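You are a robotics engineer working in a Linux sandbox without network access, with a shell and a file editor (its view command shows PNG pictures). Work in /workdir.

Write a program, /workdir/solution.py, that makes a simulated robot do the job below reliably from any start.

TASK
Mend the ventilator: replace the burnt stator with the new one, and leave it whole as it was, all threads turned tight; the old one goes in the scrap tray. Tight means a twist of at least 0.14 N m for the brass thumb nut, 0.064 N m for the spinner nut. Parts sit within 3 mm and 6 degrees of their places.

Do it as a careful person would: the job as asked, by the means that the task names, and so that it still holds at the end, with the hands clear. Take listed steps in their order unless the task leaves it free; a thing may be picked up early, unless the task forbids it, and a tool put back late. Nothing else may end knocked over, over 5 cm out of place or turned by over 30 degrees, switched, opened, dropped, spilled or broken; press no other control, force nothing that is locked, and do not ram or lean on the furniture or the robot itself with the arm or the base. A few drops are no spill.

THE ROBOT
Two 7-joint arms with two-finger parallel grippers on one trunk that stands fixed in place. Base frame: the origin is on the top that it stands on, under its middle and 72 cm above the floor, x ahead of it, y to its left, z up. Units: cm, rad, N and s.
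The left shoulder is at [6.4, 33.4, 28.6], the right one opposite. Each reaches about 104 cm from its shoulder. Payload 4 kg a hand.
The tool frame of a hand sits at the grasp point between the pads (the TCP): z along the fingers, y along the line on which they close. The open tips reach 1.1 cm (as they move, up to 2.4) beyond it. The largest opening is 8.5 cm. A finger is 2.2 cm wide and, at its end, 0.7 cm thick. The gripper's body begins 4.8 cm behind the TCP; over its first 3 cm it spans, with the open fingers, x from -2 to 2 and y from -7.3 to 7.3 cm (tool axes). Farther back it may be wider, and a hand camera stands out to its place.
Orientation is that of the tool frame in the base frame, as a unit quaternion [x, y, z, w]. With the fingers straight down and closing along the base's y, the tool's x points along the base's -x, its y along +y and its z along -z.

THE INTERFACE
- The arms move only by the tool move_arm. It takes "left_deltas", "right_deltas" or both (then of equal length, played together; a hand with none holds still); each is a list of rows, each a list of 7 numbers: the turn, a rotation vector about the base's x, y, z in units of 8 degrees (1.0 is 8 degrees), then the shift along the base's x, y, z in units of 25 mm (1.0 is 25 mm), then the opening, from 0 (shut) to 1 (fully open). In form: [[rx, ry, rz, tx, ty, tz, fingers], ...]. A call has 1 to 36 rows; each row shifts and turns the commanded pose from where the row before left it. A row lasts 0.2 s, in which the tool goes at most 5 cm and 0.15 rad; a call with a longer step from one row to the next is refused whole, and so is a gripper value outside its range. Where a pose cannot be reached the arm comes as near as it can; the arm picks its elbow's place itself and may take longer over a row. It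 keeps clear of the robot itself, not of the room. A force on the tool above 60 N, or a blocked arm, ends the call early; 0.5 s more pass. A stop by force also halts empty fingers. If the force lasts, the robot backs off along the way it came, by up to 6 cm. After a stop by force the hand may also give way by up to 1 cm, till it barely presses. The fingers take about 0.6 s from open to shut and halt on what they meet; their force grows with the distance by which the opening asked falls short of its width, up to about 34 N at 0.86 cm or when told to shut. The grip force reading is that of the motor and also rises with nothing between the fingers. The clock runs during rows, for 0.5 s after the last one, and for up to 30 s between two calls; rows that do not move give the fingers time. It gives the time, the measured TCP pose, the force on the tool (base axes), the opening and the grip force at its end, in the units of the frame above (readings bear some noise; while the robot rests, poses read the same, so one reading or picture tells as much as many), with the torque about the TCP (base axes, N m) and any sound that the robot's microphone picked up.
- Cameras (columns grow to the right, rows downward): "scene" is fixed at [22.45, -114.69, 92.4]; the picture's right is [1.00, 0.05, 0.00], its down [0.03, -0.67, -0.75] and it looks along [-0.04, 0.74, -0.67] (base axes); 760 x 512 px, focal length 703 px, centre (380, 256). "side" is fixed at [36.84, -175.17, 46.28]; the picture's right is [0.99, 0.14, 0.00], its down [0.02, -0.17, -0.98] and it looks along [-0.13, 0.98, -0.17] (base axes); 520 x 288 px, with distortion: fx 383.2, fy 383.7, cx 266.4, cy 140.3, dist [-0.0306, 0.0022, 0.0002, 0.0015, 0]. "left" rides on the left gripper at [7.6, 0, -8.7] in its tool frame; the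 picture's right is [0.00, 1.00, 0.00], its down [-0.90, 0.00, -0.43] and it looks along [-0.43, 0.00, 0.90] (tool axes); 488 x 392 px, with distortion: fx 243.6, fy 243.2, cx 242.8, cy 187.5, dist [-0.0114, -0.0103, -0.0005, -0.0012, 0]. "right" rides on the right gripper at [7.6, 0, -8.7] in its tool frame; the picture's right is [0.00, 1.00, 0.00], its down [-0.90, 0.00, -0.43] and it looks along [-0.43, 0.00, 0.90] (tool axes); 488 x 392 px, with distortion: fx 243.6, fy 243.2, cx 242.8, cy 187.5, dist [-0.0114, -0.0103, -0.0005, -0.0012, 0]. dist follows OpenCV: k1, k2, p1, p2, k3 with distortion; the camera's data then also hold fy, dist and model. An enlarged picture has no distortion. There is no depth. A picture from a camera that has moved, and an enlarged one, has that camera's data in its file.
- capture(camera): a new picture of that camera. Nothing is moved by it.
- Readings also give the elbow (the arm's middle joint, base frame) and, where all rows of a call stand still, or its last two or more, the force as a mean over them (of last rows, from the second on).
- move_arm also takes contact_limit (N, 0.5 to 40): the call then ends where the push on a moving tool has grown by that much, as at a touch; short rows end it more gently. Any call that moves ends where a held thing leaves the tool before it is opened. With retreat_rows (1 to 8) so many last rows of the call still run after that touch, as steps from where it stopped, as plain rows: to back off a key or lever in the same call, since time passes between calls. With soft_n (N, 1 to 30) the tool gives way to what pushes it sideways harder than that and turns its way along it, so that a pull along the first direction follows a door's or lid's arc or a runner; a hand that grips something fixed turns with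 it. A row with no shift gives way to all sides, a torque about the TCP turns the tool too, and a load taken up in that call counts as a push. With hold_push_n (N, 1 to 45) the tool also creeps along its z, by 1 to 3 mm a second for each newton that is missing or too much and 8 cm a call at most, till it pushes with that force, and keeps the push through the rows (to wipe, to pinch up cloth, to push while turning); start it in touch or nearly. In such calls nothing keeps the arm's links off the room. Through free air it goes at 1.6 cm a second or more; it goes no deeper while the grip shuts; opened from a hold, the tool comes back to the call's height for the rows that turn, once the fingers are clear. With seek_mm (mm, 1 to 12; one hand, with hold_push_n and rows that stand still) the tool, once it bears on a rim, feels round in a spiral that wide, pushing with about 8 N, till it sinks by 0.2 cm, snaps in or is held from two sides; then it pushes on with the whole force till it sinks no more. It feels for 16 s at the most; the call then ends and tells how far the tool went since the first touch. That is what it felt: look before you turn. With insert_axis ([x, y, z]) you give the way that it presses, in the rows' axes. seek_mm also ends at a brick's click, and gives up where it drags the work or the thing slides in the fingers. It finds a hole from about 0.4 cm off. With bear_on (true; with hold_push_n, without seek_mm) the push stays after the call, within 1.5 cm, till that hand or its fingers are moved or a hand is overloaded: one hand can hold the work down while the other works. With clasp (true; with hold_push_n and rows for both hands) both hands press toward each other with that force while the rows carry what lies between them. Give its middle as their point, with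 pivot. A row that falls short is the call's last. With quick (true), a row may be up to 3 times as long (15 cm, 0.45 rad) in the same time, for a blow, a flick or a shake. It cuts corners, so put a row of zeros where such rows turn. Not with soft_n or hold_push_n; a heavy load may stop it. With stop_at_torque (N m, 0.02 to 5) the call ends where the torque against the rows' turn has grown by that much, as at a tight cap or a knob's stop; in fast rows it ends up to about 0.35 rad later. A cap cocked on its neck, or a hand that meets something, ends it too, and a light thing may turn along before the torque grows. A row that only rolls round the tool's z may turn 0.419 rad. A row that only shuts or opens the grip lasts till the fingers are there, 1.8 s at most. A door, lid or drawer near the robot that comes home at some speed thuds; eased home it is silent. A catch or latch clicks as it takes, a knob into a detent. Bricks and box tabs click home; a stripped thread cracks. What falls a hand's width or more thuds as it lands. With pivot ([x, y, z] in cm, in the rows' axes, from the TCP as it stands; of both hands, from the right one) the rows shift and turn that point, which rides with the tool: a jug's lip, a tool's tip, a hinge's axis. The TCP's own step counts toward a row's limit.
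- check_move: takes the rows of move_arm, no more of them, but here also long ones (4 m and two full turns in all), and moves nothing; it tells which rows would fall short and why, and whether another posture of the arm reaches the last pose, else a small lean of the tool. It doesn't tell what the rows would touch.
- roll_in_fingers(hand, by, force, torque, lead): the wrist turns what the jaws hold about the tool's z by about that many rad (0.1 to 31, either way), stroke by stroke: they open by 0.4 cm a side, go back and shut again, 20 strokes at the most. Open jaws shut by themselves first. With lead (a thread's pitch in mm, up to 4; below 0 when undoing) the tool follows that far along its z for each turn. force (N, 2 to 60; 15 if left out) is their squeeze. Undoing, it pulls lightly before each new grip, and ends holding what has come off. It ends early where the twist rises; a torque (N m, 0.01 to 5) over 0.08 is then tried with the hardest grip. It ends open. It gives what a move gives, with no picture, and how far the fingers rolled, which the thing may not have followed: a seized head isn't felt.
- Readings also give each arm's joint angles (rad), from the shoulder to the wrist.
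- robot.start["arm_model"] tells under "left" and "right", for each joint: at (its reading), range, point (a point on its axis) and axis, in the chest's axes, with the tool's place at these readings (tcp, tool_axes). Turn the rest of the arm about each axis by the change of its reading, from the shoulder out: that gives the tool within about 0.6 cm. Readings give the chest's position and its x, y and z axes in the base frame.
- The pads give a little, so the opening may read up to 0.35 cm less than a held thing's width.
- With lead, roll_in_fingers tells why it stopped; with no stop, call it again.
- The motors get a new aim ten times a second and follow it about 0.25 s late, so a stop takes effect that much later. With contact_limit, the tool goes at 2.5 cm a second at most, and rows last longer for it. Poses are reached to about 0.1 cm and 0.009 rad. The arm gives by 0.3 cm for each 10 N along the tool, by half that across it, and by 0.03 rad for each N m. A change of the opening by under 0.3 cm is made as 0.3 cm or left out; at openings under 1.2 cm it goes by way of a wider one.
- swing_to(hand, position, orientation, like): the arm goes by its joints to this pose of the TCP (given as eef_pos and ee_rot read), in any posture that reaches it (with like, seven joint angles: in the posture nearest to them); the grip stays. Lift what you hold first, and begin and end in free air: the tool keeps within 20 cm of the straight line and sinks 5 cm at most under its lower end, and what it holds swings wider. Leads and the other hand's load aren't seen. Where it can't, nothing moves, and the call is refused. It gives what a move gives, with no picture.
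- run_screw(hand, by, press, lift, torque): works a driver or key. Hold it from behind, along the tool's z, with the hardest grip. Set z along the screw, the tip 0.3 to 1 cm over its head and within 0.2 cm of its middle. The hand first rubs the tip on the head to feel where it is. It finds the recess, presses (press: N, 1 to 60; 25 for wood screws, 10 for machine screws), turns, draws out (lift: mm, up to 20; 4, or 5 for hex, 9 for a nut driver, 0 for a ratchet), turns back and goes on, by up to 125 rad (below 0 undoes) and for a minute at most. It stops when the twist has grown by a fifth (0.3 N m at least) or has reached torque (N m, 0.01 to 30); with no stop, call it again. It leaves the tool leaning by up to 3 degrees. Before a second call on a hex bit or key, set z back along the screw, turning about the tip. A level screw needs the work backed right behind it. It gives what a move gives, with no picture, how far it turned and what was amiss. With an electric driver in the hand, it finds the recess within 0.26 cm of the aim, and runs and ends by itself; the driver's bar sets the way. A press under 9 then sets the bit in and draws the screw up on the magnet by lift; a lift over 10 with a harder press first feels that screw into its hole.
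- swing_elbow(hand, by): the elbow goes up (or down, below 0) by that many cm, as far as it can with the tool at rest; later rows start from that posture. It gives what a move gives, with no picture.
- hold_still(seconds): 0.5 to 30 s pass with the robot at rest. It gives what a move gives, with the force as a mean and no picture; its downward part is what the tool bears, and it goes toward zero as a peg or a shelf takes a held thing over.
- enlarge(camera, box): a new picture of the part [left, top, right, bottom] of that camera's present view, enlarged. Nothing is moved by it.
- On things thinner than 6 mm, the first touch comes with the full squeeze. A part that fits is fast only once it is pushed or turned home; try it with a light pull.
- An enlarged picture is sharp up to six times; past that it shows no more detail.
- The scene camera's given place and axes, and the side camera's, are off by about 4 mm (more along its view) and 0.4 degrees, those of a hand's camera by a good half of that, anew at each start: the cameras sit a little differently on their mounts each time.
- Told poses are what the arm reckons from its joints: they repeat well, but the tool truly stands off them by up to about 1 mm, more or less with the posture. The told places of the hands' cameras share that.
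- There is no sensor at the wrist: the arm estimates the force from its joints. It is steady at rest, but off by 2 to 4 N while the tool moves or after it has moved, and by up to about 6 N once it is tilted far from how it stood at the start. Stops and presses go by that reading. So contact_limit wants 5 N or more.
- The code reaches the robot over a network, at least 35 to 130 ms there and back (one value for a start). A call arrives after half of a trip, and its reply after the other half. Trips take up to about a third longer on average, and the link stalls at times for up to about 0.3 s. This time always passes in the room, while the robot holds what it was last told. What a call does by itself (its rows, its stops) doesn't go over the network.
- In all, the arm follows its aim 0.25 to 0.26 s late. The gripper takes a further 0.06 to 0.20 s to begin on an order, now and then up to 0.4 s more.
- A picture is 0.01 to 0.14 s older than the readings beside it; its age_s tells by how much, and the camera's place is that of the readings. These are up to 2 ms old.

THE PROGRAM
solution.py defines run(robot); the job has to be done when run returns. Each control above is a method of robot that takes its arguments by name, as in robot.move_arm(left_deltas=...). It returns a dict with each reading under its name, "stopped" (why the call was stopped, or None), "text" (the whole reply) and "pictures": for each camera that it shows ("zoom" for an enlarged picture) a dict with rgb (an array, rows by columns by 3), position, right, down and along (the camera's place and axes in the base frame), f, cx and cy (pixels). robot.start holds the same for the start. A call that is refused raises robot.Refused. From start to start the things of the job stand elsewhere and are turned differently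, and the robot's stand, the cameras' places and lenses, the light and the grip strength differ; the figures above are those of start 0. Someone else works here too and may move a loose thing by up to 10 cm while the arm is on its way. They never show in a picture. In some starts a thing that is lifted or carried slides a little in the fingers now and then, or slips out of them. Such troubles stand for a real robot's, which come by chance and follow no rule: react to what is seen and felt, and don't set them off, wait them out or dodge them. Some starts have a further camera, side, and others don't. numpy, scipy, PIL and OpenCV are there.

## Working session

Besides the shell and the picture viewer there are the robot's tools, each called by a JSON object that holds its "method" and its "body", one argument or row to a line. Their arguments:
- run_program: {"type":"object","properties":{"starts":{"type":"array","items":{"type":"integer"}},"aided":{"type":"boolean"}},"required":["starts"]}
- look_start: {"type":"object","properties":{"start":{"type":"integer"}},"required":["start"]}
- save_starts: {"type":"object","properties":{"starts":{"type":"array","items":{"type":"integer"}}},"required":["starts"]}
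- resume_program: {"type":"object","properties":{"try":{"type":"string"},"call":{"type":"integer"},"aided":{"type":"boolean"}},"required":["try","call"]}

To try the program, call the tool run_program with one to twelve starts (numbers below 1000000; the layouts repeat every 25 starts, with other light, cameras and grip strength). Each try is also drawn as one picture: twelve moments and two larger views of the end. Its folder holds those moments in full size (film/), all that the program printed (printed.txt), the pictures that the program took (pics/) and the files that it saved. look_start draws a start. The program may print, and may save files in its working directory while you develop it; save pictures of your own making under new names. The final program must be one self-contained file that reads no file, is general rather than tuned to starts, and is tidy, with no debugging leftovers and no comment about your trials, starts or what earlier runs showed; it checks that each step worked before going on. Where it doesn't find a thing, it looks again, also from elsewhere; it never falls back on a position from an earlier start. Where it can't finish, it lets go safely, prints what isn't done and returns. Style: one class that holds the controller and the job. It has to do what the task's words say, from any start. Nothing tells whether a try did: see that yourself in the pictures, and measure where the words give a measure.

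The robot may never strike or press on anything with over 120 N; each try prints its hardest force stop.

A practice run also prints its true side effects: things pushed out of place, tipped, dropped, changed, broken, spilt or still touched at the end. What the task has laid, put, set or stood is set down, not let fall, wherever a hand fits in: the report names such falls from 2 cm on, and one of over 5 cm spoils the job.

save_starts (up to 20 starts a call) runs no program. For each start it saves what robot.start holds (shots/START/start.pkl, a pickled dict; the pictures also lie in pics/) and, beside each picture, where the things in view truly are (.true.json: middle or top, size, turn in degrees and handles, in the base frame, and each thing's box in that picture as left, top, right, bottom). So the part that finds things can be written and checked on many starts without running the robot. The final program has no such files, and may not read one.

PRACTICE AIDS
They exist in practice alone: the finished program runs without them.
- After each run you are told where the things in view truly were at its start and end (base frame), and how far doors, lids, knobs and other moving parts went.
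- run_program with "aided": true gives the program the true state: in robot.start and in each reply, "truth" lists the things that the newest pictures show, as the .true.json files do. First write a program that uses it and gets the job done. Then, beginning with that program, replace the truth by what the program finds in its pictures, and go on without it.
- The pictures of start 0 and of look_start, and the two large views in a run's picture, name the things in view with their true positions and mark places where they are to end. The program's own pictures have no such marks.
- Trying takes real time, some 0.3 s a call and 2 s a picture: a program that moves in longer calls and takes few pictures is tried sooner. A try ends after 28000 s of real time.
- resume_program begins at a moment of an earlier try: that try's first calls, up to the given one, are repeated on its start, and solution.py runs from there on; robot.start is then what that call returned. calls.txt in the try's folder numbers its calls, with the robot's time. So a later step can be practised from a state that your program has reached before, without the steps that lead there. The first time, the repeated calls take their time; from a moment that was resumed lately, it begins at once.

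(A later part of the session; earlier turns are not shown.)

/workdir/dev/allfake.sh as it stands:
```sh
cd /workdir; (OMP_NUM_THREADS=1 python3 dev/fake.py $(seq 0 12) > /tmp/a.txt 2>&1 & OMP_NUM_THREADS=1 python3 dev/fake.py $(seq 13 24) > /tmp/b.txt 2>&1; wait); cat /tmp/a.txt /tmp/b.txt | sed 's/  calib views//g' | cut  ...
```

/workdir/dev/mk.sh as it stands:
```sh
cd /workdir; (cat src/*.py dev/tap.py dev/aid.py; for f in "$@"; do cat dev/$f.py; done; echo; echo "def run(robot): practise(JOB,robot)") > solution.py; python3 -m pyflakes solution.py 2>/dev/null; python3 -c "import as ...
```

```bash
cd /workdir/dev; sh allfake.sh | cut -c1-200; python3 lint.py; sh mk.sh; tail -3 ../solution.py; grep -n "^JOB" ../solution.py
```

```text
0 [19.2, -25.0] [6.7, -45.2, 2.2] right 7; left 11; -> ok t 1094 calls 622 swings 8 short 0 elbows 32 back -2 expo 223 {} cpu 15 takes 14 imper:l-18 buror:r-60 newor:r-60 imper:l-18
1 [14.2, -10.0] [5.0, -21.4, 2.2] right 7; left 11; -> ok t 1064 calls 604 swings 8 short 0 elbows 26 back -8 expo 209 {} cpu 12 takes 14 buror:r-60 newor:r-47
2 [19.2, -15.0] [17.6, -30.2, 2.2] right 7; left 11; -> ok t 1125 calls 638 swings 10 short 0 elbows 31 back -2 expo 244 {} cpu 14 takes 14 buror:r-60 newor:r-60
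3 [19.2, 25.0] [1.8, 12.5, 2.2] left 7; right 11; -> ok t 1203 calls 658 swings 9 short 0 elbows 42 back -5 expo 323 {'first': 22} cpu 13 takes 17 8stroke(-45,6,84) buror:l-60 newor:r newor:l-60 8stro
4 [14.2, -10.0] [-2.8, -12.8, 2.2] right 7; left 11; -> ok t 1082 calls 613 swings 8 short 0 elbows 29 back -2 expo 215 {} cpu 11 takes 14 buror:r-60 newor:l-60
5 [19.2, -25.0] [18.1, -44.1, 2.2] right 7; left 11; -> ok t 1140 calls 636 swings 8 short 0 elbows 37 back -1 expo 312 {} cpu 15 takes 14 imper:l-18 buror:r-60 newor:r-60 imper:l-18
6 [19.2, 25.0] [17.4, 8.5, 2.2] left 7; right 11; -> ok t 1149 calls 617 swings 8 short 0 elbows 36 back -1 expo 281 {} cpu 11 takes 16 8stroke(-45,6,84) buror:l-60 newor:l-60 8stroke(-45,6,84)
7 [14.2, -10.0] [2.8, -21.0, 2.2] right 7; left 11; -> ok t 1045 calls 601 swings 6 short 0 elbows 23 back -3 expo 204 {} cpu 11 takes 14 buror:r-60 newor:l-47
8 [14.2, -10.0] [18.9, -30.2, 2.2] right 7; left 11; -> ok t 1184 calls 661 swings 11 short 0 elbows 35 back -1 expo 335 {'new s': 17} cpu 16 takes 14 buror:r-60 newor:r-60
9 [9.2, -15.0] [-6.2, -40.8, 2.2] right 7; left 11; -> ok t 1089 calls 629 swings 7 short 0 elbows 26 back -2 expo 331 {'impel': 17} cpu 18 takes 14 imper:l-18 buror:r-60 newor:r-60 imper:l-18
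10 [19.2, -15.0] [10.3, -43.9, 2.2] right 7; left 11; -> ok t 1125 calls 645 swings 9 short 0 elbows 27 back -2 expo 313 {} cpu 15 takes 14 buror:r-60 newor:r-60
11 [19.2, -15.0] [19.1, -34.1, 2.2] right 7; left 11; -> ok t 1138 calls 644 swings 8 short 0 elbows 32 back -2 expo 301 {'new s': 17} cpu 15 takes 14 buror:r-60 newor:r-60
12 [19.2, -25.0] [21.3, -54.1, 2.2] right 7; left 11; -> ok t 1131 calls 633 swings 7 short 0 elbows 37 back -2 expo 295 {'impel': 20} cpu 15 takes 14 imper:l-18 buror:r-60 newor:r-60 imper:l-18
13 [19.2, -15.0] [16.9, -41.5, 2.2] right 7; left 11; -> ok t 1130 calls 658 swings 9 short 0 elbows 33 back -2 expo 298 {'impel': 18} cpu 15 takes 14 buror:r-60 newor:r-60
14 [19.2, -25.0] [12.4, -45.9, 2.2] right 7; left 11; -> ok t 1119 calls 626 swings 7 short 0 elbows 33 back -1 expo 306 {} cpu 16 takes 14 imper:l-18 buror:r-60 newor:r-60 imper:l-18
15 [19.2, -15.0] [18.3, -35.2, 2.2] right 7; left 11; -> ok t 1146 calls 646 swings 9 short 0 elbows 33 back -2 expo 311 {'new s': 17} cpu 15 takes 14 buror:r-60 newor:r-60
16 [14.2, -10.0] [22.6, -39.3, 2.2] right 7; left 11; -> ok t 1161 calls 660 swings 10 short 0 elbows 35 back -1 expo 284 {} cpu 14 takes 14 buror:r-60 newor:r-60
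17 [19.2, -25.0] [23.2, -63.0, 2.2] right 7; left 11; -> ok t 1122 calls 628 swings 7 short 0 elbows 38 back -1 expo 266 {} cpu 14 takes 14 imper:l-18 buror:r-60 newor:r-60 imper:l-18
18 [19.2, -25.0] [25.1, -40.3, 2.2] right 7; left 11; -> ok t 1111 calls 628 swings 7 short 0 elbows 35 back -1 expo 259 {} cpu 15 takes 14 imper:l-18 buror:r-60 newor:r-60 imper:l-18
19 [19.2, 25.0] [0.5, 16.2, 2.2] left 7; right 11; -> ok t 1190 calls 652 swings 8 short 0 elbows 43 back -1 expo 256 {} cpu 11 takes 17 8stroke(-45,6,84) buror:l-60 newor:r newor:l-47 8stroke(-45,6,8
20 [19.2, -25.0] [22.1, -51.2, 2.2] right 7; left 11; -> ok t 1139 calls 640 swings 8 short 0 elbows 37 back -1 expo 310 {} cpu 15 takes 14 imper:l-18 buror:r-60 newor:r-60 imper:l-18
21 [19.2, -15.0] [26.6, -29.2, 2.2] right 7; left 11; -> ok t 1132 calls 645 swings 10 short 0 elbows 32 back -2 expo 245 {} cpu 15 takes 14 buror:r-60 newor:r-60
22 [19.2, -25.0] [19.5, -46.5, 2.2] right 7; left 11; -> ok t 1130 calls 635 swings 8 short 0 elbows 34 back -1 expo 322 {'new s': 17} cpu 16 takes 14 imper:l-18 buror:r-60 newor:r-60 imper:l-18
23 [14.2, -10.0] [21.7, -28.2, 2.2] right 7; left 11; -> ok t 1151 calls 652 swings 10 short 0 elbows 32 back -1 expo 286 {} cpu 14 takes 14 buror:r-60 newor:r-60
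24 [19.2, 25.0] [4.3, 10.7, 2.2] left 7; right 11; -> ok t 1212 calls 648 swings 8 short 0 elbows 43 back -8 expo 324 {'shell': 23} cpu 18 takes 17 8stroke(-45,6,84) buror:l-60 newor:r20 newor:l-60 8s
undefined set()
unused set()
longest 135 lines 1829
JOB=Checked

def run(robot): practise(JOB,robot)
1954:JOB=Checked
```

{"method": "run_program", "body": {
  "starts": [72,73,74,76,78,79,83,84],
  "aided": true
}}

```text
start 72: the program ran to its end; ended at 2192 s after 1462 calls; force stops 0; side effects: none; picture: runs/033_start72/film.png
truly, at the start (base frame, cm): rear motor shell middle [19.2, -25.0, 5.0], turned 90.0 degrees; new stator middle [19.5, -46.5, 2.2], turned -69.0 degrees; front motor shell middle [19.2, -25.0, 7.0], turned 90.0 degrees; fan impeller middle [19.6, -24.5, 12.1], turned 90.0 degrees; dust collar middle [19.2, -25.0, 9.5], turned 90.0 degrees; brass thumb nut middle [22.1, -27.9, 8.3], turned 90.0 degrees; brass thumb nut middle [16.3, -22.1, 8.3], turned 90.0 degrees; spinner nut middle [19.2, -25.0, 15.0], turned 90.0 degrees; burnt stator middle [19.2, -25.0, 4.3], turned 90.0 degrees; scrap tray top [20.7, 4.0, 0.4], turned -90.0 degrees
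truly, at the end (base frame, cm): rear motor shell middle [19.2, -24.9, 5.0], turned 90.0 degrees; new stator middle [19.2, -25.0, 4.3], turned -180.0 degrees; cage rotor middle [19.2, -25.0, 7.6], turned 90.0 degrees; front motor shell middle [19.2, -24.9, 7.0], turned 90.0 degrees; fan impeller middle [19.6, -24.4, 12.1], turned 91.0 degrees; dust collar middle [19.2, -24.9, 9.5], turned 77.0 degrees; brass thumb nut middle [22.1, -27.9, 8.3], turned -85.0 degrees; brass thumb nut middle [16.2, -22.0, 8.3], turned -151.0 degrees; spinner nut middle [19.2, -25.0, 15.0], turned -89.0 degrees; burnt stator middle [20.6, 3.9, 2.6], turned 90.0 degrees; scrap tray top [20.7, 4.0, 0.4], turned -90.0 degrees
0] 269.93
[1307 1958s]    held impeller True 0.65 moved [0.03, -0.0, 0.0] tilt 0.4 err [0.07, 0.17, 0.94] -0.0 tilt 6 rec 175
[1315 1969s]    inspect impeller True 0.75 [19.56, -44.25, 0.0] err [0.08, -0.01, 0.0] -0.9 tilt 0  rec 177
[1315 1969s] install impeller
[1321 1974s]    seat impeller 0.5 ('err', [-0.05, -0.04]) 30.1 ['rear moto [19.2, -25.0, 5.0] y90 t0', 'cage roto [19.2, -25.0, 7.6] y128 t0']
[1321 1974s] take impeller left -18 269.06
[1329 1980s]    inspect impeller True 0.77 [19.57, -44.23, 0.0] err [0.09, 0.01, 0.0] 0.0 tilt 0  rec 180
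[1334 1988s] insert left 270.05
[1340 1994s]    held impeller True 0.55 moved [0.01, -0.04, -0.0] tilt 0.2 err [0.0, -0.01, 0.04] 0.1 tilt 0 rec 181
[1346 2001s]    held impeller True 0.55 moved [0.01, -0.12, -0.3] tilt 3.8 err [0.06, 0.01, 1.15] 0.1 tilt 6 rec 182
[1355 2011s]    inspect impeller True 0.65 [19.14, -25.07, 10.4] err [0.05, -0.13, 0.0] 0.0 tilt 0 built rec 184
[1355 2011s] install spinner
[1360 2019s]    seat spinner 0.66 ('err', [-0.08, 0.02]) 0.2 ['rear moto [19.2, -25.0, 5.0] y90 t0', 'cage roto [19.2, -25.0, 7.6] y127 t0']
[1360 2019s] take spinner left 0 59.97
[1366 2024s]    inspect spinner True 0.37 [16.6, -8.6, 0.0] err [0.0, -0.1, 0.0]  tilt 0  rec 186
[1371 2031s] insert left 60.2
[1380 2040s]    held spinner True 0.36 moved [-0.06, -0.03, 0.0] tilt 0.2 err [-0.13, -0.1, -0.01]  tilt 0 rec 187
[1392 2052s]    inspect spinner True 0.38 [19.18, -25.04, 14.04] err [-0.02, -0.04, -0.06]  tilt 0 built rec 189
[1392 2052s] screw_on spinner
[1399 2059s]    inspect spinner True 0.37 [19.19, -24.96, 14.04] err [-0.01, 0.04, -0.06]  tilt 0 built rec 191
[1403 2064s] bar_blades ('spinner', 336, 0, 120)
[1406 2071s] wind ('spinner', 336, 0, 120) -2.5 0.4
[1415 2110s] tighten ('spinner', 336, 0, 120)
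[1421 2144s] comes_off ('spinner', 336, 0, 120)
[1426 2151s]     comes_off -> False
[1451 2175s] centred; first 0 ['cage roto [19.2, -25.0, 7.6] y90 t0', 'fan impel [19.6, -24.4, 12.1] y91 t0']
[1453 2180s] withdraw
[1460 2190s] swing left
[1462 2191s] ['rear moto [19.2, -24.9, 5.0] y90 t0', 'new stato [19.2, -25.0, 4.3] y-180 t180', 'cage roto [19.2, -25.0, 7.6] y90 t0', 'front mot [19.2, -24.9, 7.0] y90 t0', 'fan impel [19.6, -24.4, 12.1] y91 t0', 'dust coll [19.2, -24.9, 9.5] y77 t0', 'brass thu [22.1, -27.9, 8.3] y-85 t0', 'brass thu [16.2, -22.0, 8.3] y-151 t0', 'spinner n [19.2, -25.0, 15.0] y-89 t0', 'burnt sta [20.6, 3.9, 2.6] y90 t0', 'scrap tra [20.7, 4.0, 0.4] y-90 tNone']
[1462 2191s] DONE

start 73: the program ran to its end; ended at 947 s after 609 calls; force stops 0; side effects: none; picture: runs/033_start73/film.png
truly, at the start (base frame, cm): rear motor shell middle [14.2, -10.0, 5.0], turned 90.0 degrees; new stator middle [21.7, -28.2, 2.2], turned -6.0 degrees; front motor shell middle [14.2, -10.0, 7.0], turned 90.0 degrees; fan impeller middle [14.6, -9.5, 12.1], turned 90.0 degrees; brass thumb nut middle [17.1, -13.0, 8.3], turned 90.0 degrees; brass thumb nut middle [11.2, -7.1, 8.3], turned 90.0 degrees; spinner nut middle [14.2, -10.0, 15.0], turned 90.0 degrees; burnt stator middle [14.2, -10.0, 4.3], turned 90.0 degrees; scrap tray top [15.7, 19.0, 0.4], turned -90.0 degrees
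truly, at the end (base frame, cm): rear motor shell middle [14.2, -10.0, 5.0], turned 90.0 degrees; new stator middle [14.1, -10.0, 4.3], turned 0.0 degrees; cage rotor middle [14.1, -9.9, 7.6], turned 115.0 degrees; front motor shell middle [-6.6, -8.1, 1.8], turned 90.0 degrees; fan impeller middle [21.3, 56.6, 1.7], turned 100.0 degrees; dust collar middle [3.1, -11.4, 0.7], turned 59.0 degrees; brass thumb nut middle [15.1, 3.6, 0.9], turned -73.0 degrees; brass thumb nut middle [12.2, -21.9, 0.9], turned -105.0 degrees; spinner nut middle [21.0, 6.5, 1.2], turned -18.0 degrees; burnt stator middle [15.6, 19.0, 2.6], turned 90.0 degrees; scrap tray top [15.7, 19.0, 0.4], turned -90.0 degrees; leaflet middle [-24.4, -3.4, 13.3], turned 107.0 degrees; scrap tray middle [15.7, 19.0, 1.3], turned 90.0 degrees
.6] y115 t0']
[501 818s] take new stator right -60 173.71
[506 823s]    inspect new stator True 0.71 [21.75, -28.19, 0.0] err [0.05, 0.01, 0.0] -0.3 tilt 0  rec 52
[511 830s] insert right 179.97
[520 839s]    held new stator True 0.46 moved [-0.01, -0.01, -0.0] tilt 0.2 err [0.05, -0.03, -0.0] 0.0 tilt 0 rec 53
[527 853s]    inspect new stator True 0.55 [14.19, -10.01, 2.15] err [0.09, -0.01, -0.05] -0.1 tilt 0 built rec 54
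[527 853s] install shell
[534 864s] swing right
[545 878s]    seat shell 0.46 ('err', [-0.05, 0.02]) 0.1 ['rear moto [14.2, -10.0, 5.0] y90 t0', 'cage roto [14.1, -9.9, 7.6] y115 t0']
[545 878s] take shell left 0 224.8
[550 883s]    inspect shell True 0.72 [-2.97, -17.43, 0.0] err [-0.07, -0.03, 0.0] -0.2 tilt 0  rec 56
[557 894s]    pinch failed
[557 894s] lose shell
[557 894s]     take -> False
[558 894s] LOST shell ['front mot [-6.6, -8.1, 1.8] y90 t0']
[558 894s] regain shell
[558 894s] search shell
[580 921s]    guesses shell [[-6.6, -7.7, 0.8], [-14.0, -19.8, 0.8], [-19.6, 3.6, 4.4]] recs to 60
[580 921s] examine shell [-6.6, -7.68, 0.8]
[609 947s]       free fit 4 views [-6.63, -8.07, 0.4] tilt 179 toward 143 a 0.43 cpu 135
[609 947s]    examined shell True ([-6.63, -8.07, 0.4], 179, None) lost TRUE ['front mot [-6.6, -8.1, 1.8] y90 t0'] rec 68
[609 947s] FAILED RuntimeError('no hand can get at the shell')
Traceback (most recent call last):
  File "solution.py", line 1895, in practise
    try: getattr(m,job)(); tap.say('DONE')
         ~~~~~~~~~~~~~~^^
  File "solution.py", line 1953, in mend
    super().mend(); s.robot.capture(camera='scene'); s.robot.say([brief(t) for t in s.robot.truth])
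    ~~~~~~~~~~~~^^
  File "solution.py", line 1806, in mend
    self.attempt(*step)
    ~~~~~~~~~~~~^^^^^^^
  File "solution.py", line 1786, in attempt
    step(argument)
    ~~~~^^^^^^^^^^
  File "solution.py", line 1927, in regain
    s.robot.capture(camera='scene'); s.robot.say('LOST',name,[brief(t) for t in s.robot.truth if t['name']==NAMES.get(s.kind(name),name)]); return super().regain(name)
                                                                                                                                                   ~~~~~~~~~~~~~~^^^^^^
  File "solution.py", line 1888, in wrapper
    s.robot.say(_n,*map(fmt,a)); r=_f(s,*a,**k)
                                   ~~^^^^^^^^^^
  File "solution.py", line 1534, in regain
    raise RuntimeError("no hand can get at the %s" % name)
RuntimeError: no hand can get at the shell

start 74: the program ran to its end; ended at 1928 s after 1164 calls; force stops 0; side effects: none; picture: runs/033_start74/film.png
truly, at the start (base frame, cm): rear motor shell middle [19.2, 25.0, 5.0], turned 90.0 degrees; new stator middle [4.3, 10.7, 2.2], turned 82.0 degrees; front motor shell middle [19.2, 25.0, 7.0], turned 90.0 degrees; fan impeller middle [19.6, 25.5, 12.1], turned 90.0 degrees; dust collar middle [19.2, 25.0, 9.5], turned 90.0 degrees; brass thumb nut middle [22.2, 22.0, 8.3], turned 90.0 degrees; brass thumb nut middle [16.3, 27.9, 8.3], turned 90.0 degrees; spinner nut middle [19.2, 25.0, 15.0], turned 90.0 degrees; burnt stator middle [19.2, 25.0, 4.3], turned 90.0 degrees; scrap tray top [20.7, 54.0, 0.4], turned -90.0 degrees; scrap tray middle [20.7, 54.0, 1.3], turned 90.0 degrees
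truly, at the end (base frame, cm): rear motor shell middle [19.2, 25.0, 5.0], turned 90.0 degrees; new stator middle [19.1, 24.9, 4.3], turned 90.0 degrees; cage rotor middle [19.2, 25.0, 7.6], turned 88.0 degrees; front motor shell middle [19.2, 25.0, 7.0], turned 90.0 degrees; fan impeller middle [19.6, 25.4, 12.1], turned 86.0 degrees; dust collar middle [19.2, 25.0, 9.5], turned 89.0 degrees; brass thumb nut middle [22.1, 22.0, 8.3], turned -142.0 degrees; brass thumb nut middle [16.2, 27.9, 8.3], turned -89.0 degrees; spinner nut middle [19.2, 25.0, 15.0], turned 116.0 degrees; burnt stator middle [20.7, 54.2, 2.6], turned 90.0 degrees; scrap tray top [20.7, 54.0, 0.4], turned -90.0 degrees; scrap tray middle [20.7, 54.0, 1.3], turned 90.0 degrees
  guesses impeller [[28.7, 4.0, 0.8]] recs to 108
[974 1621s] examine impeller [28.68, 4.01, 0.8]
[998 1648s]       free fit 4 views [28.97, 4.32, 1.68] tilt 2 toward 136 a 0.65 cpu 59
[998 1648s]    examined impeller True ([28.92, 4.37, 1.7], 0, 0.65) stands TRUE ['fan impel [29.0, 5.1, 1.7] y117 t0'] rec 116
[998 1648s] install impeller
[1002 1685s] swing left
[1012 1700s]    seat impeller 0.42 ('err', [0.01, 0.01]) 30.3 ['rear moto [19.2, 24.9, 5.0] y90 t0', 'cage roto [19.2, 24.9, 7.6] y130 t0']
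[1012 1700s] take impeller right 0 27.46
[1018 1704s]    inspect impeller True 0.69 [28.84, 4.44, 0.0] err [-0.02, -0.02, 0.0] 0.6 tilt 0  rec 119
[1023 1712s] insert right 30.32
[1029 1718s]    held impeller True 0.45 moved [0.08, 0.01, 0.0] tilt 0.2 err [0.04, 0.13, 0.14] 0.1 tilt 0 rec 120
[1041 1733s]    inspect impeller True 0.66 [19.15, 24.94, 10.4] err [-0.03, 0.08, 0.0] -0.5 tilt 0 built rec 122
[1041 1733s] install spinner
[1049 1744s]    seat spinner 0.68 ('err', [-0.03, 0.02]) -0.1 ['rear moto [19.2, 24.9, 5.0] y90 t0', 'cage roto [19.2, 24.9, 7.6] y130 t0']
[1049 1744s] take spinner right 0 -120.12
[1058 1754s]    inspect spinner True 0.48 [0.09, 21.45, 0.0] err [-0.01, 0.05, 0.0]  tilt 0  rec 124
[1064 1763s] insert right 209.9
[1075 1773s]    held spinner True 0.43 moved [0.1, -0.02, 0.0] tilt 0.1 err [0.04, 0.04, -0.05]  tilt 0 rec 125
[1087 1785s]    inspect spinner True 0.45 [19.22, 24.94, 14.04] err [0.02, 0.04, -0.06]  tilt 0 built rec 127
[1087 1785s] screw_on spinner
[1096 1796s]    inspect spinner True 0.43 [19.13, 24.93, 14.04] err [-0.07, 0.03, -0.06]  tilt 0 built rec 129
[1102 1803s] bar_blades ('spinner', 30, 0, 120)
[1106 1812s] wind ('spinner', 30, 0, 120) -2.5 0.4
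[1115 1850s] tighten ('spinner', 30, 0, 120)
[1119 1876s] comes_off ('spinner', 30, 0, 120)
[1124 1882s]     comes_off -> False
[1153 1911s] centred; first -1 ['cage roto [19.2, 25.0, 7.6] y88 t0', 'fan impel [19.6, 25.4, 12.1] y86 t0']
[1155 1916s] withdraw
[1162 1926s] swing right
[1164 1928s] ['rear moto [19.2, 25.0, 5.0] y90 t0', 'new stato [19.1, 24.9, 4.3] y90 t0', 'cage roto [19.2, 25.0, 7.6] y88 t0', 'front mot [19.2, 25.0, 7.0] y90 t0', 'fan impel [19.6, 25.4, 12.1] y86 t0', 'dust coll [19.2, 25.0, 9.5] y89 t0', 'brass thu [22.1, 22.0, 8.3] y-142 t0', 'brass thu [16.2, 27.9, 8.3] y-89 t0', 'spinner n [19.2, 25.0, 15.0] y116 t0', 'burnt sta [20.7, 54.2, 2.6] y90 t0', 'scrap tra [20.7, 54.0, 0.4] y-90 tNone', 'scrap tra [20.7, 54.0, 1.3] y90 t0']
[1164 1928s] DONE

start 76: the program ran to its end; ended at 1544 s after 950 calls; force stops 0; side effects: none; picture: runs/033_start76/film.png
truly, at the start (base frame, cm): rear motor shell middle [14.2, -10.0, 5.0], turned 90.0 degrees; new stator middle [5.0, -21.4, 2.2], turned 107.0 degrees; front motor shell middle [14.2, -10.0, 7.0], turned 90.0 degrees; fan impeller middle [14.6, -9.5, 12.1], turned 90.0 degrees; dust collar middle [14.2, -10.0, 9.5], turned 90.0 degrees; brass thumb nut middle [17.1, -13.0, 8.3], turned 90.0 degrees; brass thumb nut middle [11.2, -7.1, 8.3], turned 90.0 degrees; spinner nut middle [14.2, -10.0, 15.0], turned 90.0 degrees; burnt stator middle [14.2, -10.0, 4.3], turned 90.0 degrees; scrap tray top [15.7, 19.0, 0.4], turned -90.0 degrees
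truly, at the end (base frame, cm): rear motor shell middle [14.2, -9.9, 5.0], turned 90.0 degrees; new stator middle [14.1, -9.9, 4.3], turned 90.0 degrees; front motor shell middle [14.2, -9.9, 7.0], turned 90.0 degrees; fan impeller middle [14.5, -9.4, 12.1], turned 88.0 degrees; dust collar middle [14.1, -9.9, 9.5], turned 45.0 degrees; brass thumb nut middle [17.1, -12.9, 8.3], turned 177.0 degrees; brass thumb nut middle [11.2, -7.0, 8.3], turned 163.0 degrees; spinner nut middle [14.1, -10.0, 15.0], turned -105.0 degrees; burnt stator middle [15.8, 18.9, 2.6], turned 90.0 degrees; scrap tray top [15.7, 19.0, 0.4], turned -90.0 degrees
.1]) -0.1 ['rear moto [14.2, -10.0, 5.0] y90 t0', 'cage roto [14.2, -9.9, 7.6] y125 t0']
[792 1317s] take collar left 0 -30.41
[796 1319s]    inspect collar True 0.73 [3.08, -11.56, 0.0] err [-0.02, 0.04, 0.0]  tilt 0  rec 86
[801 1326s] insert left 329.86
[807 1331s]    held collar True 0.34 moved [-0.05, -0.08, 0.0] tilt 0.0 err [-0.07, -0.08, -0.0]  tilt 0 rec 87
[816 1344s]    inspect collar True 0.64 [14.1, -9.84, 8.8] err [-0.1, 0.06, 0.0]  tilt 0 built rec 88
[816 1344s] install impeller
[821 1348s]    seat impeller 0.5 ('err', [-0.08, 0.1]) 23.6 ['rear moto [14.2, -10.0, 5.0] y90 t0', 'cage roto [14.2, -9.9, 7.6] y125 t0']
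[821 1348s] take impeller left 0 281.31
[827 1352s]    inspect impeller True 0.68 [22.48, -29.53, 0.0] err [-0.01, 0.04, 0.0] 0.4 tilt 0  rec 91
[832 1359s] insert left 293.62
[838 1364s]    held impeller True 0.4 moved [0.02, -0.09, 0.0] tilt 0.1 err [-0.01, -0.08, 0.08] 4.6 tilt 0 rec 92
[847 1375s]    inspect impeller True 0.66 [14.13, -9.88, 10.4] err [-0.04, 0.03, 0.0] -0.3 tilt 0 built rec 94
[847 1375s] install spinner
[851 1379s]    seat spinner 0.58 ('err', [-0.06, 0.13]) -0.1 ['rear moto [14.2, -10.0, 5.0] y90 t0', 'cage roto [14.2, -9.9, 7.6] y125 t0']
[851 1379s] take spinner left 0 239.67
[856 1384s]    inspect spinner True 0.44 [-3.06, -13.0, 0.0] err [-0.06, 0.1, 0.0]  tilt 0  rec 96
[862 1392s] insert left 599.86
[868 1398s]    held spinner True 0.41 moved [-0.07, -0.06, -0.0] tilt 0.2 err [-0.03, 0.05, 0.02]  tilt 0 rec 97
[877 1407s]    inspect spinner True 0.46 [14.14, -9.87, 14.04] err [-0.06, 0.03, -0.06]  tilt 0 built rec 99
[877 1407s] screw_on spinner
[883 1411s]    inspect spinner True 0.46 [14.07, -9.89, 14.04] err [-0.13, 0.01, -0.06]  tilt 0 built rec 101
[889 1418s] bar_blades ('spinner', 282, 0, 120)
[892 1425s] wind ('spinner', 282, 0, 120) -2.5 0.4
[901 1461s] tighten ('spinner', 282, 0, 120)
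[907 1494s] comes_off ('spinner', 282, 0, 120)
[912 1500s]     comes_off -> False
[941 1529s] centred; first 0 ['fan impel [14.5, -9.4, 12.1] y88 t0']
[943 1533s] withdraw
[948 1542s] swing left
[950 1544s] ['rear moto [14.2, -9.9, 5.0] y90 t0', 'new stato [14.1, -9.9, 4.3] y90 t0', 'front mot [14.2, -9.9, 7.0] y90 t0', 'fan impel [14.5, -9.4, 12.1] y88 t0', 'dust coll [14.1, -9.9, 9.5] y45 t0', 'brass thu [17.1, -12.9, 8.3] y177 t0', 'brass thu [11.2, -7.0, 8.3] y163 t0', 'spinner n [14.1, -10.0, 15.0] y-105 t0', 'burnt sta [15.8, 18.9, 2.6] y90 t0', 'scrap tra [15.7, 19.0, 0.4] y-90 tNone']
[950 1544s] DONE

start 78: the program ran to its end; ended at 1769 s after 1097 calls; force stops 0; side effects: none; picture: runs/033_start78/film.png
truly, at the start (base frame, cm): rear motor shell middle [19.2, 25.0, 5.0], turned 90.0 degrees; new stator middle [1.8, 12.5, 2.2], turned 166.0 degrees; cage rotor middle [19.2, 25.0, 7.6], turned 90.0 degrees; front motor shell middle [19.2, 25.0, 7.0], turned 90.0 degrees; fan impeller middle [19.6, 25.5, 12.1], turned 90.0 degrees; dust collar middle [19.2, 25.0, 9.5], turned 90.0 degrees; brass thumb nut middle [22.2, 22.0, 8.3], turned 90.0 degrees; brass thumb nut middle [16.3, 27.9, 8.3], turned 90.0 degrees; spinner nut middle [19.2, 25.0, 15.0], turned 90.0 degrees; burnt stator middle [19.2, 25.0, 4.3], turned 90.0 degrees; scrap tray top [20.7, 54.0, 0.4], turned -90.0 degrees; scrap tray middle [20.7, 54.0, 1.3], turned 90.0 degrees
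truly, at the end (base frame, cm): rear motor shell middle [19.2, 25.0, 5.0], turned 90.0 degrees; new stator middle [19.1, 24.9, 4.3], turned -90.0 degrees; cage rotor middle [19.2, 25.0, 7.6], turned 84.0 degrees; front motor shell middle [19.2, 24.9, 7.0], turned 90.0 degrees; fan impeller middle [19.6, 25.4, 12.1], turned 87.0 degrees; dust collar middle [19.2, 24.9, 9.5], turned 90.0 degrees; brass thumb nut middle [22.1, 22.0, 8.3], turned -115.0 degrees; brass thumb nut middle [16.2, 27.9, 8.3], turned -165.0 degrees; spinner nut middle [19.2, 25.0, 15.0], turned -9.0 degrees; burnt stator middle [20.5, 54.0, 2.6], turned 90.0 degrees; scrap tray top [20.7, 54.0, 0.4], turned -90.0 degrees; scrap tray middle [20.7, 54.0, 1.3], turned 90.0 degrees
9.93
[932 1527s]    inspect collar True 0.78 [18.02, 13.99, 0.0] err [0.02, -0.01, 0.0]  tilt 0  rec 89
[940 1537s] insert right 269.93
[949 1545s]    held collar True 0.45 moved [0.01, 0.04, 0.0] tilt 0.1 err [0.05, -0.02, 0.06]  tilt 0 rec 90
[956 1556s]    inspect collar True 0.66 [19.2, 24.99, 8.8] err [-0.0, -0.01, 0.0]  tilt 0 built rec 91
[956 1556s] install impeller
[962 1563s]    seat impeller 0.49 ('err', [0.01, 0.04]) 31.6 ['rear moto [19.2, 24.9, 5.0] y90 t0', 'cage roto [19.2, 24.9, 7.6] y126 t0']
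[962 1563s] take impeller right 0 350.39
[968 1568s]    inspect impeller True 0.71 [27.04, 3.47, 0.0] err [0.06, 0.08, 0.0] 0.3 tilt 0  rec 94
[974 1576s] insert right 361.59
[980 1582s]    held impeller True 0.51 moved [0.02, 0.05, 0.0] tilt 0.2 err [0.04, 0.0, 0.11] 0.4 tilt 0 rec 95
[991 1596s]    inspect impeller True 0.68 [19.22, 24.95, 10.4] err [0.02, -0.01, 0.0] -0.0 tilt 0 built rec 97
[991 1596s] install spinner
[995 1600s]    seat spinner 0.7 ('err', [0.03, 0.04]) -0.1 ['rear moto [19.2, 24.9, 5.0] y90 t0', 'cage roto [19.2, 24.9, 7.6] y126 t0']
[995 1600s] take spinner right 0 299.86
[1001 1606s]    inspect spinner True 0.44 [13.43, 9.63, 0.0] err [-0.07, 0.03, 0.0]  tilt 0  rec 99
[1009 1616s] insert right 299.93
[1015 1621s]    held spinner True 0.37 moved [-0.02, 0.05, -0.0] tilt 0.3 err [-0.04, 0.09, -0.03]  tilt 0 rec 100
[1026 1632s]    inspect spinner True 0.43 [19.21, 25.02, 14.04] err [0.01, 0.02, -0.06]  tilt 0 built rec 102
[1026 1632s] screw_on spinner
[1032 1639s]    inspect spinner True 0.42 [19.18, 24.93, 14.04] err [-0.02, -0.07, -0.06]  tilt 0 built rec 104
[1036 1645s] bar_blades ('spinner', 30, 0, 120)
[1039 1653s] wind ('spinner', 30, 0, 120) -2.5 0.4
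[1048 1691s] tighten ('spinner', 30, 0, 120)
[1052 1717s] comes_off ('spinner', 30, 0, 120)
[1057 1724s]     comes_off -> False
[1086 1753s] centred; first 0 ['cage roto [19.2, 25.0, 7.6] y84 t0', 'fan impel [19.6, 25.4, 12.1] y87 t0']
[1088 1757s] withdraw
[1095 1767s] swing right
[1097 1769s] ['rear moto [19.2, 25.0, 5.0] y90 t0', 'new stato [19.1, 24.9, 4.3] y-90 t0', 'cage roto [19.2, 25.0, 7.6] y84 t0', 'front mot [19.2, 24.9, 7.0] y90 t0', 'fan impel [19.6, 25.4, 12.1] y87 t0', 'dust coll [19.2, 24.9, 9.5] y90 t0', 'brass thu [22.1, 22.0, 8.3] y-115 t0', 'brass thu [16.2, 27.9, 8.3] y-165 t0', 'spinner n [19.2, 25.0, 15.0] y-9 t0', 'burnt sta [20.5, 54.0, 2.6] y90 t0', 'scrap tra [20.7, 54.0, 0.4] y-90 tNone', 'scrap tra [20.7, 54.0, 1.3] y90 t0']
[1097 1769s] DONE

start 79: the program ran to its end; ended at 1501 s after 886 calls; force stops 0; side effects: none; picture: runs/033_start79/film.png
truly, at the start (base frame, cm): rear motor shell middle [14.2, -10.0, 5.0], turned 90.0 degrees; new stator middle [-2.8, -12.8, 2.2], turned 62.0 degrees; front motor shell middle [14.2, -10.0, 7.0], turned 90.0 degrees; fan impeller middle [14.6, -9.5, 12.1], turned 90.0 degrees; dust collar middle [14.2, -10.0, 9.5], turned 90.0 degrees; brass thumb nut middle [17.1, -12.9, 8.3], turned 90.0 degrees; spinner nut middle [14.2, -10.0, 15.0], turned 90.0 degrees; burnt stator middle [14.2, -10.0, 4.3], turned 90.0 degrees; scrap tray top [15.7, 19.0, 0.4], turned -90.0 degrees
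truly, at the end (base frame, cm): rear motor shell middle [14.2, -10.0, 5.0], turned 90.0 degrees; new stator middle [14.2, -9.9, 4.3], turned 90.0 degrees; cage rotor middle [14.2, -9.9, 7.6], turned 81.0 degrees; front motor shell middle [14.3, -9.9, 7.0], turned 90.0 degrees; fan impeller middle [14.6, -9.4, 12.1], turned 87.0 degrees; dust collar middle [14.2, -9.9, 9.5], turned 90.0 degrees; brass thumb nut middle [17.2, -12.9, 8.3], turned -145.0 degrees; brass thumb nut middle [11.3, -7.0, 8.3], turned -136.0 degrees; spinner nut middle [14.2, -9.9, 15.0], turned -46.0 degrees; burnt stator middle [15.5, 19.0, 2.6], turned 90.0 degrees; scrap tray top [15.7, 19.0, 0.4], turned -90.0 degrees
.0, 7.6] y116 t0']
[728 1273s] take collar left 0 270.19
[732 1276s]    inspect collar True 0.77 [18.1, 1.96, 0.0] err [0.0, -0.04, 0.0]  tilt 0  rec 70
[737 1284s] insert left 270.03
[743 1289s]    held collar True 0.49 moved [0.04, 0.05, 0.0] tilt 0.0 err [0.02, 0.01, -0.01]  tilt 0 rec 71
[750 1300s]    inspect collar True 0.65 [14.19, -9.94, 8.8] err [-0.01, -0.04, -0.0]  tilt 0 built rec 72
[750 1300s] install impeller
[755 1304s]    seat impeller 0.47 ('err', [0.0, 0.01]) 22.0 ['rear moto [14.2, -10.0, 5.0] y91 t0', 'cage roto [14.2, -10.0, 7.6] y116 t0']
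[755 1304s] take impeller left 0 279.14
[761 1310s]    inspect impeller True 0.67 [22.5, -29.46, 0.0] err [0.13, -0.0, 0.0] 0.2 tilt 0  rec 75
[767 1318s] insert left 292.01
[773 1324s]    held impeller True 0.46 moved [0.01, -0.06, 0.0] tilt 0.2 err [0.09, -0.06, 0.09] 0.7 tilt 0 rec 76
[785 1338s]    inspect impeller True 0.65 [14.28, -10.0, 10.4] err [0.09, 0.02, -0.0] -0.1 tilt 0 built rec 78
[785 1338s] install spinner
[789 1341s]    seat spinner 0.63 ('err', [0.07, -0.02]) 0.0 ['rear moto [14.2, -10.0, 5.0] y91 t0', 'cage roto [14.2, -10.0, 7.6] y116 t0']
[789 1341s] take spinner left 0 299.77
[793 1345s]    inspect spinner True 0.43 [21.08, 6.39, 0.0] err [-0.02, -0.01, 0.0]  tilt 0  rec 80
[800 1354s] insert left 300.03
[806 1360s]    held spinner True 0.42 moved [-0.03, 0.11, 0.0] tilt 0.0 err [0.01, 0.02, -0.06]  tilt 0 rec 81
[815 1369s]    inspect spinner True 0.43 [14.24, -9.98, 14.04] err [0.04, 0.02, -0.06]  tilt 0 built rec 83
[815 1369s] screw_on spinner
[821 1373s]    inspect spinner True 0.43 [14.24, -9.98, 14.04] err [0.04, 0.02, -0.06]  tilt 0 built rec 85
[825 1379s] bar_blades ('spinner', 282, 0, 120)
[829 1387s] wind ('spinner', 282, 0, 120) -2.5 0.4
[838 1425s] tighten ('spinner', 282, 0, 120)
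[842 1450s] comes_off ('spinner', 282, 0, 120)
[847 1456s]     comes_off -> False
[877 1486s] centred; first 0 ['cage roto [14.2, -9.9, 7.6] y81 t0', 'fan impel [14.6, -9.4, 12.1] y87 t0']
[879 1490s] withdraw
[884 1498s] swing left
[886 1500s] ['rear moto [14.2, -10.0, 5.0] y90 t0', 'new stato [14.2, -9.9, 4.3] y90 t0', 'cage roto [14.2, -9.9, 7.6] y81 t0', 'front mot [14.3, -9.9, 7.0] y90 t0', 'fan impel [14.6, -9.4, 12.1] y87 t0', 'dust coll [14.2, -9.9, 9.5] y90 t0', 'brass thu [17.2, -12.9, 8.3] y-145 t0', 'brass thu [11.3, -7.0, 8.3] y-136 t0', 'spinner n [14.2, -9.9, 15.0] y-46 t0', 'burnt sta [15.5, 19.0, 2.6] y90 t0', 'scrap tra [15.7, 19.0, 0.4] y-90 tNone']
[886 1500s] DONE

start 83: the program ran to its end; ended at 1846 s after 1268 calls; force stops 0; side effects: fan impeller on the floor; picture: runs/033_start83/film.png
truly, at the start (base frame, cm): rear motor shell middle [14.2, -10.0, 5.0], turned 90.0 degrees; new stator middle [18.9, -30.2, 2.2], turned 135.0 degrees; front motor shell middle [14.2, -10.0, 7.0], turned 90.0 degrees; fan impeller middle [14.6, -9.5, 12.1], turned 90.0 degrees; dust collar middle [14.2, -10.0, 9.5], turned 90.0 degrees; brass thumb nut middle [17.1, -12.9, 8.3], turned 90.0 degrees; brass thumb nut middle [11.3, -7.1, 8.3], turned 90.0 degrees; spinner nut middle [14.2, -10.0, 15.0], turned 90.0 degrees; burnt stator middle [14.2, -10.0, 4.3], turned 90.0 degrees; scrap tray top [15.7, 19.0, 0.4], turned -90.0 degrees
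truly, at the end (base frame, cm): rear motor shell middle [14.2, -10.0, 5.0], turned 91.0 degrees; new stator middle [14.1, -10.0, 4.3], turned 91.0 degrees; cage rotor middle [14.2, -10.0, 7.6], turned 121.0 degrees; front motor shell middle [14.2, -10.0, 7.0], turned 90.0 degrees; fan impeller middle [59.1, 74.4, -70.3], turned -173.0 degrees; dust collar middle [14.2, -10.1, 9.5], turned 112.0 degrees; brass thumb nut middle [17.2, -12.9, 8.3], turned -77.0 degrees; brass thumb nut middle [11.2, -7.1, 8.3], turned -137.0 degrees; spinner nut middle [21.0, 6.3, 1.2], turned -7.0 degrees; burnt stator middle [15.6, 19.1, 2.6], turned 90.0 degrees; salvaged wire skein middle [-31.8, -67.0, 0.8], turned 90.0 degrees
] 0.8 tilt 0  rec 89
[892 1441s]    ! move_arm ['stopped in row 4 (left hand): the held thing left the tool; the commanded pose is now the measured one']
[892 1441s] lose impeller
[893 1442s]    ! move_arm ['heard: thud, thud']
[895 1444s] LOST impeller ['fan impel [59.1, 74.4, -70.3] y-173 t180']
[895 1444s] regain impeller
[895 1444s] search impeller
[926 1471s]    guesses impeller [] recs to 93
[960 1502s]    guesses impeller [] recs to 97
[1004 1536s]    guesses impeller [] recs to 101
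[1010 1544s] swing left
[1036 1570s]    guesses impeller [] recs to 105
[1065 1602s]    guesses impeller [] recs to 109
[1085 1629s]    guesses impeller [] recs to 113
[1101 1640s]    guesses impeller [] recs to 117
[1110 1655s] swing right
[1137 1688s]    guesses impeller [] recs to 121
[1164 1724s]    guesses impeller [] recs to 125
[1174 1740s] swing left
[1195 1762s]    guesses impeller [] recs to 129
[1231 1797s]    guesses impeller [] recs to 133
[1249 1821s]    guesses impeller [] recs to 137
[1268 1846s]    guesses impeller [] recs to 141
[1268 1846s] FAILED RuntimeError('the impeller is nowhere to be seen')
Traceback (most recent call last):
  File "solution.py", line 1895, in practise
    try: getattr(m,job)(); tap.say('DONE')
         ~~~~~~~~~~~~~~^^
  File "solution.py", line 1953, in mend
    super().mend(); s.robot.capture(camera='scene'); s.robot.say([brief(t) for t in s.robot.truth])
    ~~~~~~~~~~~~^^
  File "solution.py", line 1806, in mend
    self.attempt(*step)
    ~~~~~~~~~~~~^^^^^^^
  File "solution.py", line 1786, in attempt
    step(argument)
    ~~~~^^^^^^^^^^
  File "solution.py", line 1927, in regain
    s.robot.capture(camera='scene'); s.robot.say('LOST',name,[brief(t) for t in s.robot.truth if t['name']==NAMES.get(s.kind(name),name)]); return super().regain(name)
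                                                                                                                                                   ~~~~~~~~~~~~~~^^^^^^
  File "solution.py", line 1888, in wrapper
    s.robot.say(_n,*map(fmt,a)); r=_f(s,*a,**k)
                                   ~~^^^^^^^^^^
  File "solution.py", line 1524, in regain
    self.search(name)
    ~~~~~~~~~~~^^^^^^
  File "solution.py", line 1888, in wrapper
    s.robot.say(_n,*map(fmt,a)); r=_f(s,*a,**k)
                                   ~~^^^^^^^^^^
  File "solution.py", line 1133, in search
    raise RuntimeError("the %s is nowhere to be seen" % name)
RuntimeError: the impeller is nowhere to be seen

start 84: the program ran to its end; ended at 1723 s after 1071 calls; force stops 0; side effects: none; picture: runs/033_start84/film.png
truly, at the start (base frame, cm): rear motor shell middle [9.2, -15.0, 5.0], turned 90.0 degrees; new stator middle [-6.2, -40.8, 2.2], turned 127.0 degrees; front motor shell middle [9.2, -15.0, 7.0], turned 90.0 degrees; fan impeller middle [9.6, -14.5, 12.1], turned 90.0 degrees; dust collar middle [9.2, -15.0, 9.5], turned 90.0 degrees; brass thumb nut middle [12.1, -18.0, 8.3], turned 90.0 degrees; brass thumb nut middle [6.2, -12.1, 8.3], turned 90.0 degrees; spinner nut middle [9.2, -15.0, 15.0], turned 90.0 degrees; burnt stator middle [9.2, -15.0, 4.3], turned 90.0 degrees; scrap tray top [10.7, 14.0, 0.4], turned -90.0 degrees
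truly, at the end (base frame, cm): rear motor shell middle [9.2, -15.0, 5.0], turned 90.0 degrees; new stator middle [9.2, -14.9, 4.3], turned 180.0 degrees; cage rotor middle [9.2, -14.9, 7.6], turned 82.0 degrees; front motor shell middle [9.2, -14.9, 7.0], turned 90.0 degrees; fan impeller middle [9.6, -14.4, 12.1], turned 88.0 degrees; dust collar middle [9.2, -14.9, 9.5], turned 92.0 degrees; brass thumb nut middle [12.1, -17.9, 8.3], turned -112.0 degrees; brass thumb nut middle [6.3, -12.0, 8.3], turned -116.0 degrees; spinner nut middle [9.2, -14.9, 15.0], turned -84.0 degrees; burnt stator middle [10.7, 14.1, 2.6], turned 90.0 degrees; scrap tray top [10.7, 14.0, 0.4], turned -90.0 degrees
58 moved [0.13, 0.37, -0.33] tilt 6.4 err [0.09, 0.42, -0.24] -0.4 tilt 0 rec 94
[913 1501s] put_aside left
[913 1501s] set_down left [19.5, -44.5, 0.0] 262.39
[919 1509s]    held impeller True 0.63 moved [0.01, 0.06, -0.0] tilt 0.1 err [0.01, 0.21, 1.11] -0.3 tilt 6 rec 95
[927 1518s]    inspect impeller True 0.79 [19.36, -44.61, 0.0] err [0.05, 0.01, 0.0] -1.3 tilt 0  rec 97
[927 1518s] install impeller
[933 1524s]    seat impeller 0.51 ('err', [-0.01, 0.05]) 22.4 ['rear moto [9.2, -15.0, 5.0] y90 t0', 'cage roto [9.2, -14.9, 7.6] y118 t0']
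[933 1524s] take impeller left -18 261.72
[941 1531s]    inspect impeller True 0.8 [19.32, -44.6, 0.0] err [0.01, 0.02, 0.0] -0.2 tilt 0  rec 100
[947 1540s] insert left 262.38
[953 1547s]    held impeller True 0.55 moved [-0.03, -0.05, 0.0] tilt 0.2 err [0.07, -0.02, 0.12] -0.5 tilt 0 rec 101
[963 1559s]    inspect impeller True 0.72 [9.2, -14.95, 10.4] err [0.1, -0.03, -0.0] -0.6 tilt 0 built rec 103
[963 1559s] install spinner
[967 1562s]    seat spinner 0.64 ('err', [-0.03, 0.03]) -0.1 ['rear moto [9.2, -15.0, 5.0] y90 t0', 'cage roto [9.2, -14.9, 7.6] y118 t0']
[967 1562s] take spinner left 0 270.22
[973 1567s]    inspect spinner True 0.42 [17.97, -28.07, 0.0] err [-0.03, 0.03, 0.0]  tilt 0  rec 105
[979 1575s] insert left 299.9
[987 1581s]    held spinner True 0.47 moved [0.01, -0.03, 0.0] tilt 0.3 err [-0.02, 0.0, 0.05]  tilt 0 rec 106
[999 1592s]    inspect spinner True 0.4 [9.16, -14.95, 14.04] err [-0.04, 0.05, -0.06]  tilt 0 built rec 108
[999 1592s] screw_on spinner
[1005 1596s]    inspect spinner True 0.41 [9.22, -14.93, 14.04] err [0.02, 0.07, -0.06]  tilt 0 built rec 110
[1010 1602s] bar_blades ('spinner', 276, 0, 120)
[1013 1609s] wind ('spinner', 276, 0, 120) -2.5 0.4
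[1022 1646s] tighten ('spinner', 276, 0, 120)
[1026 1672s] comes_off ('spinner', 276, 0, 120)
[1031 1680s]     comes_off -> False
[1060 1706s] centred; first 0 ['cage roto [9.2, -14.9, 7.6] y82 t0', 'fan impel [9.6, -14.4, 12.1] y88 t0']
[1062 1711s] withdraw
[1069 1721s] swing left
[1071 1723s] ['rear moto [9.2, -15.0, 5.0] y90 t0', 'new stato [9.2, -14.9, 4.3] y180 t0', 'cage roto [9.2, -14.9, 7.6] y82 t0', 'front mot [9.2, -14.9, 7.0] y90 t0', 'fan impel [9.6, -14.4, 12.1] y88 t0', 'dust coll [9.2, -14.9, 9.5] y92 t0', 'brass thu [12.1, -17.9, 8.3] y-112 t0', 'brass thu [6.3, -12.0, 8.3] y-116 t0', 'spinner n [9.2, -14.9, 15.0] y-84 t0', 'burnt sta [10.7, 14.1, 2.6] y90 t0', 'scrap tra [10.7, 14.0, 0.4] y-90 tNone']
[1071 1723s] DONE
```

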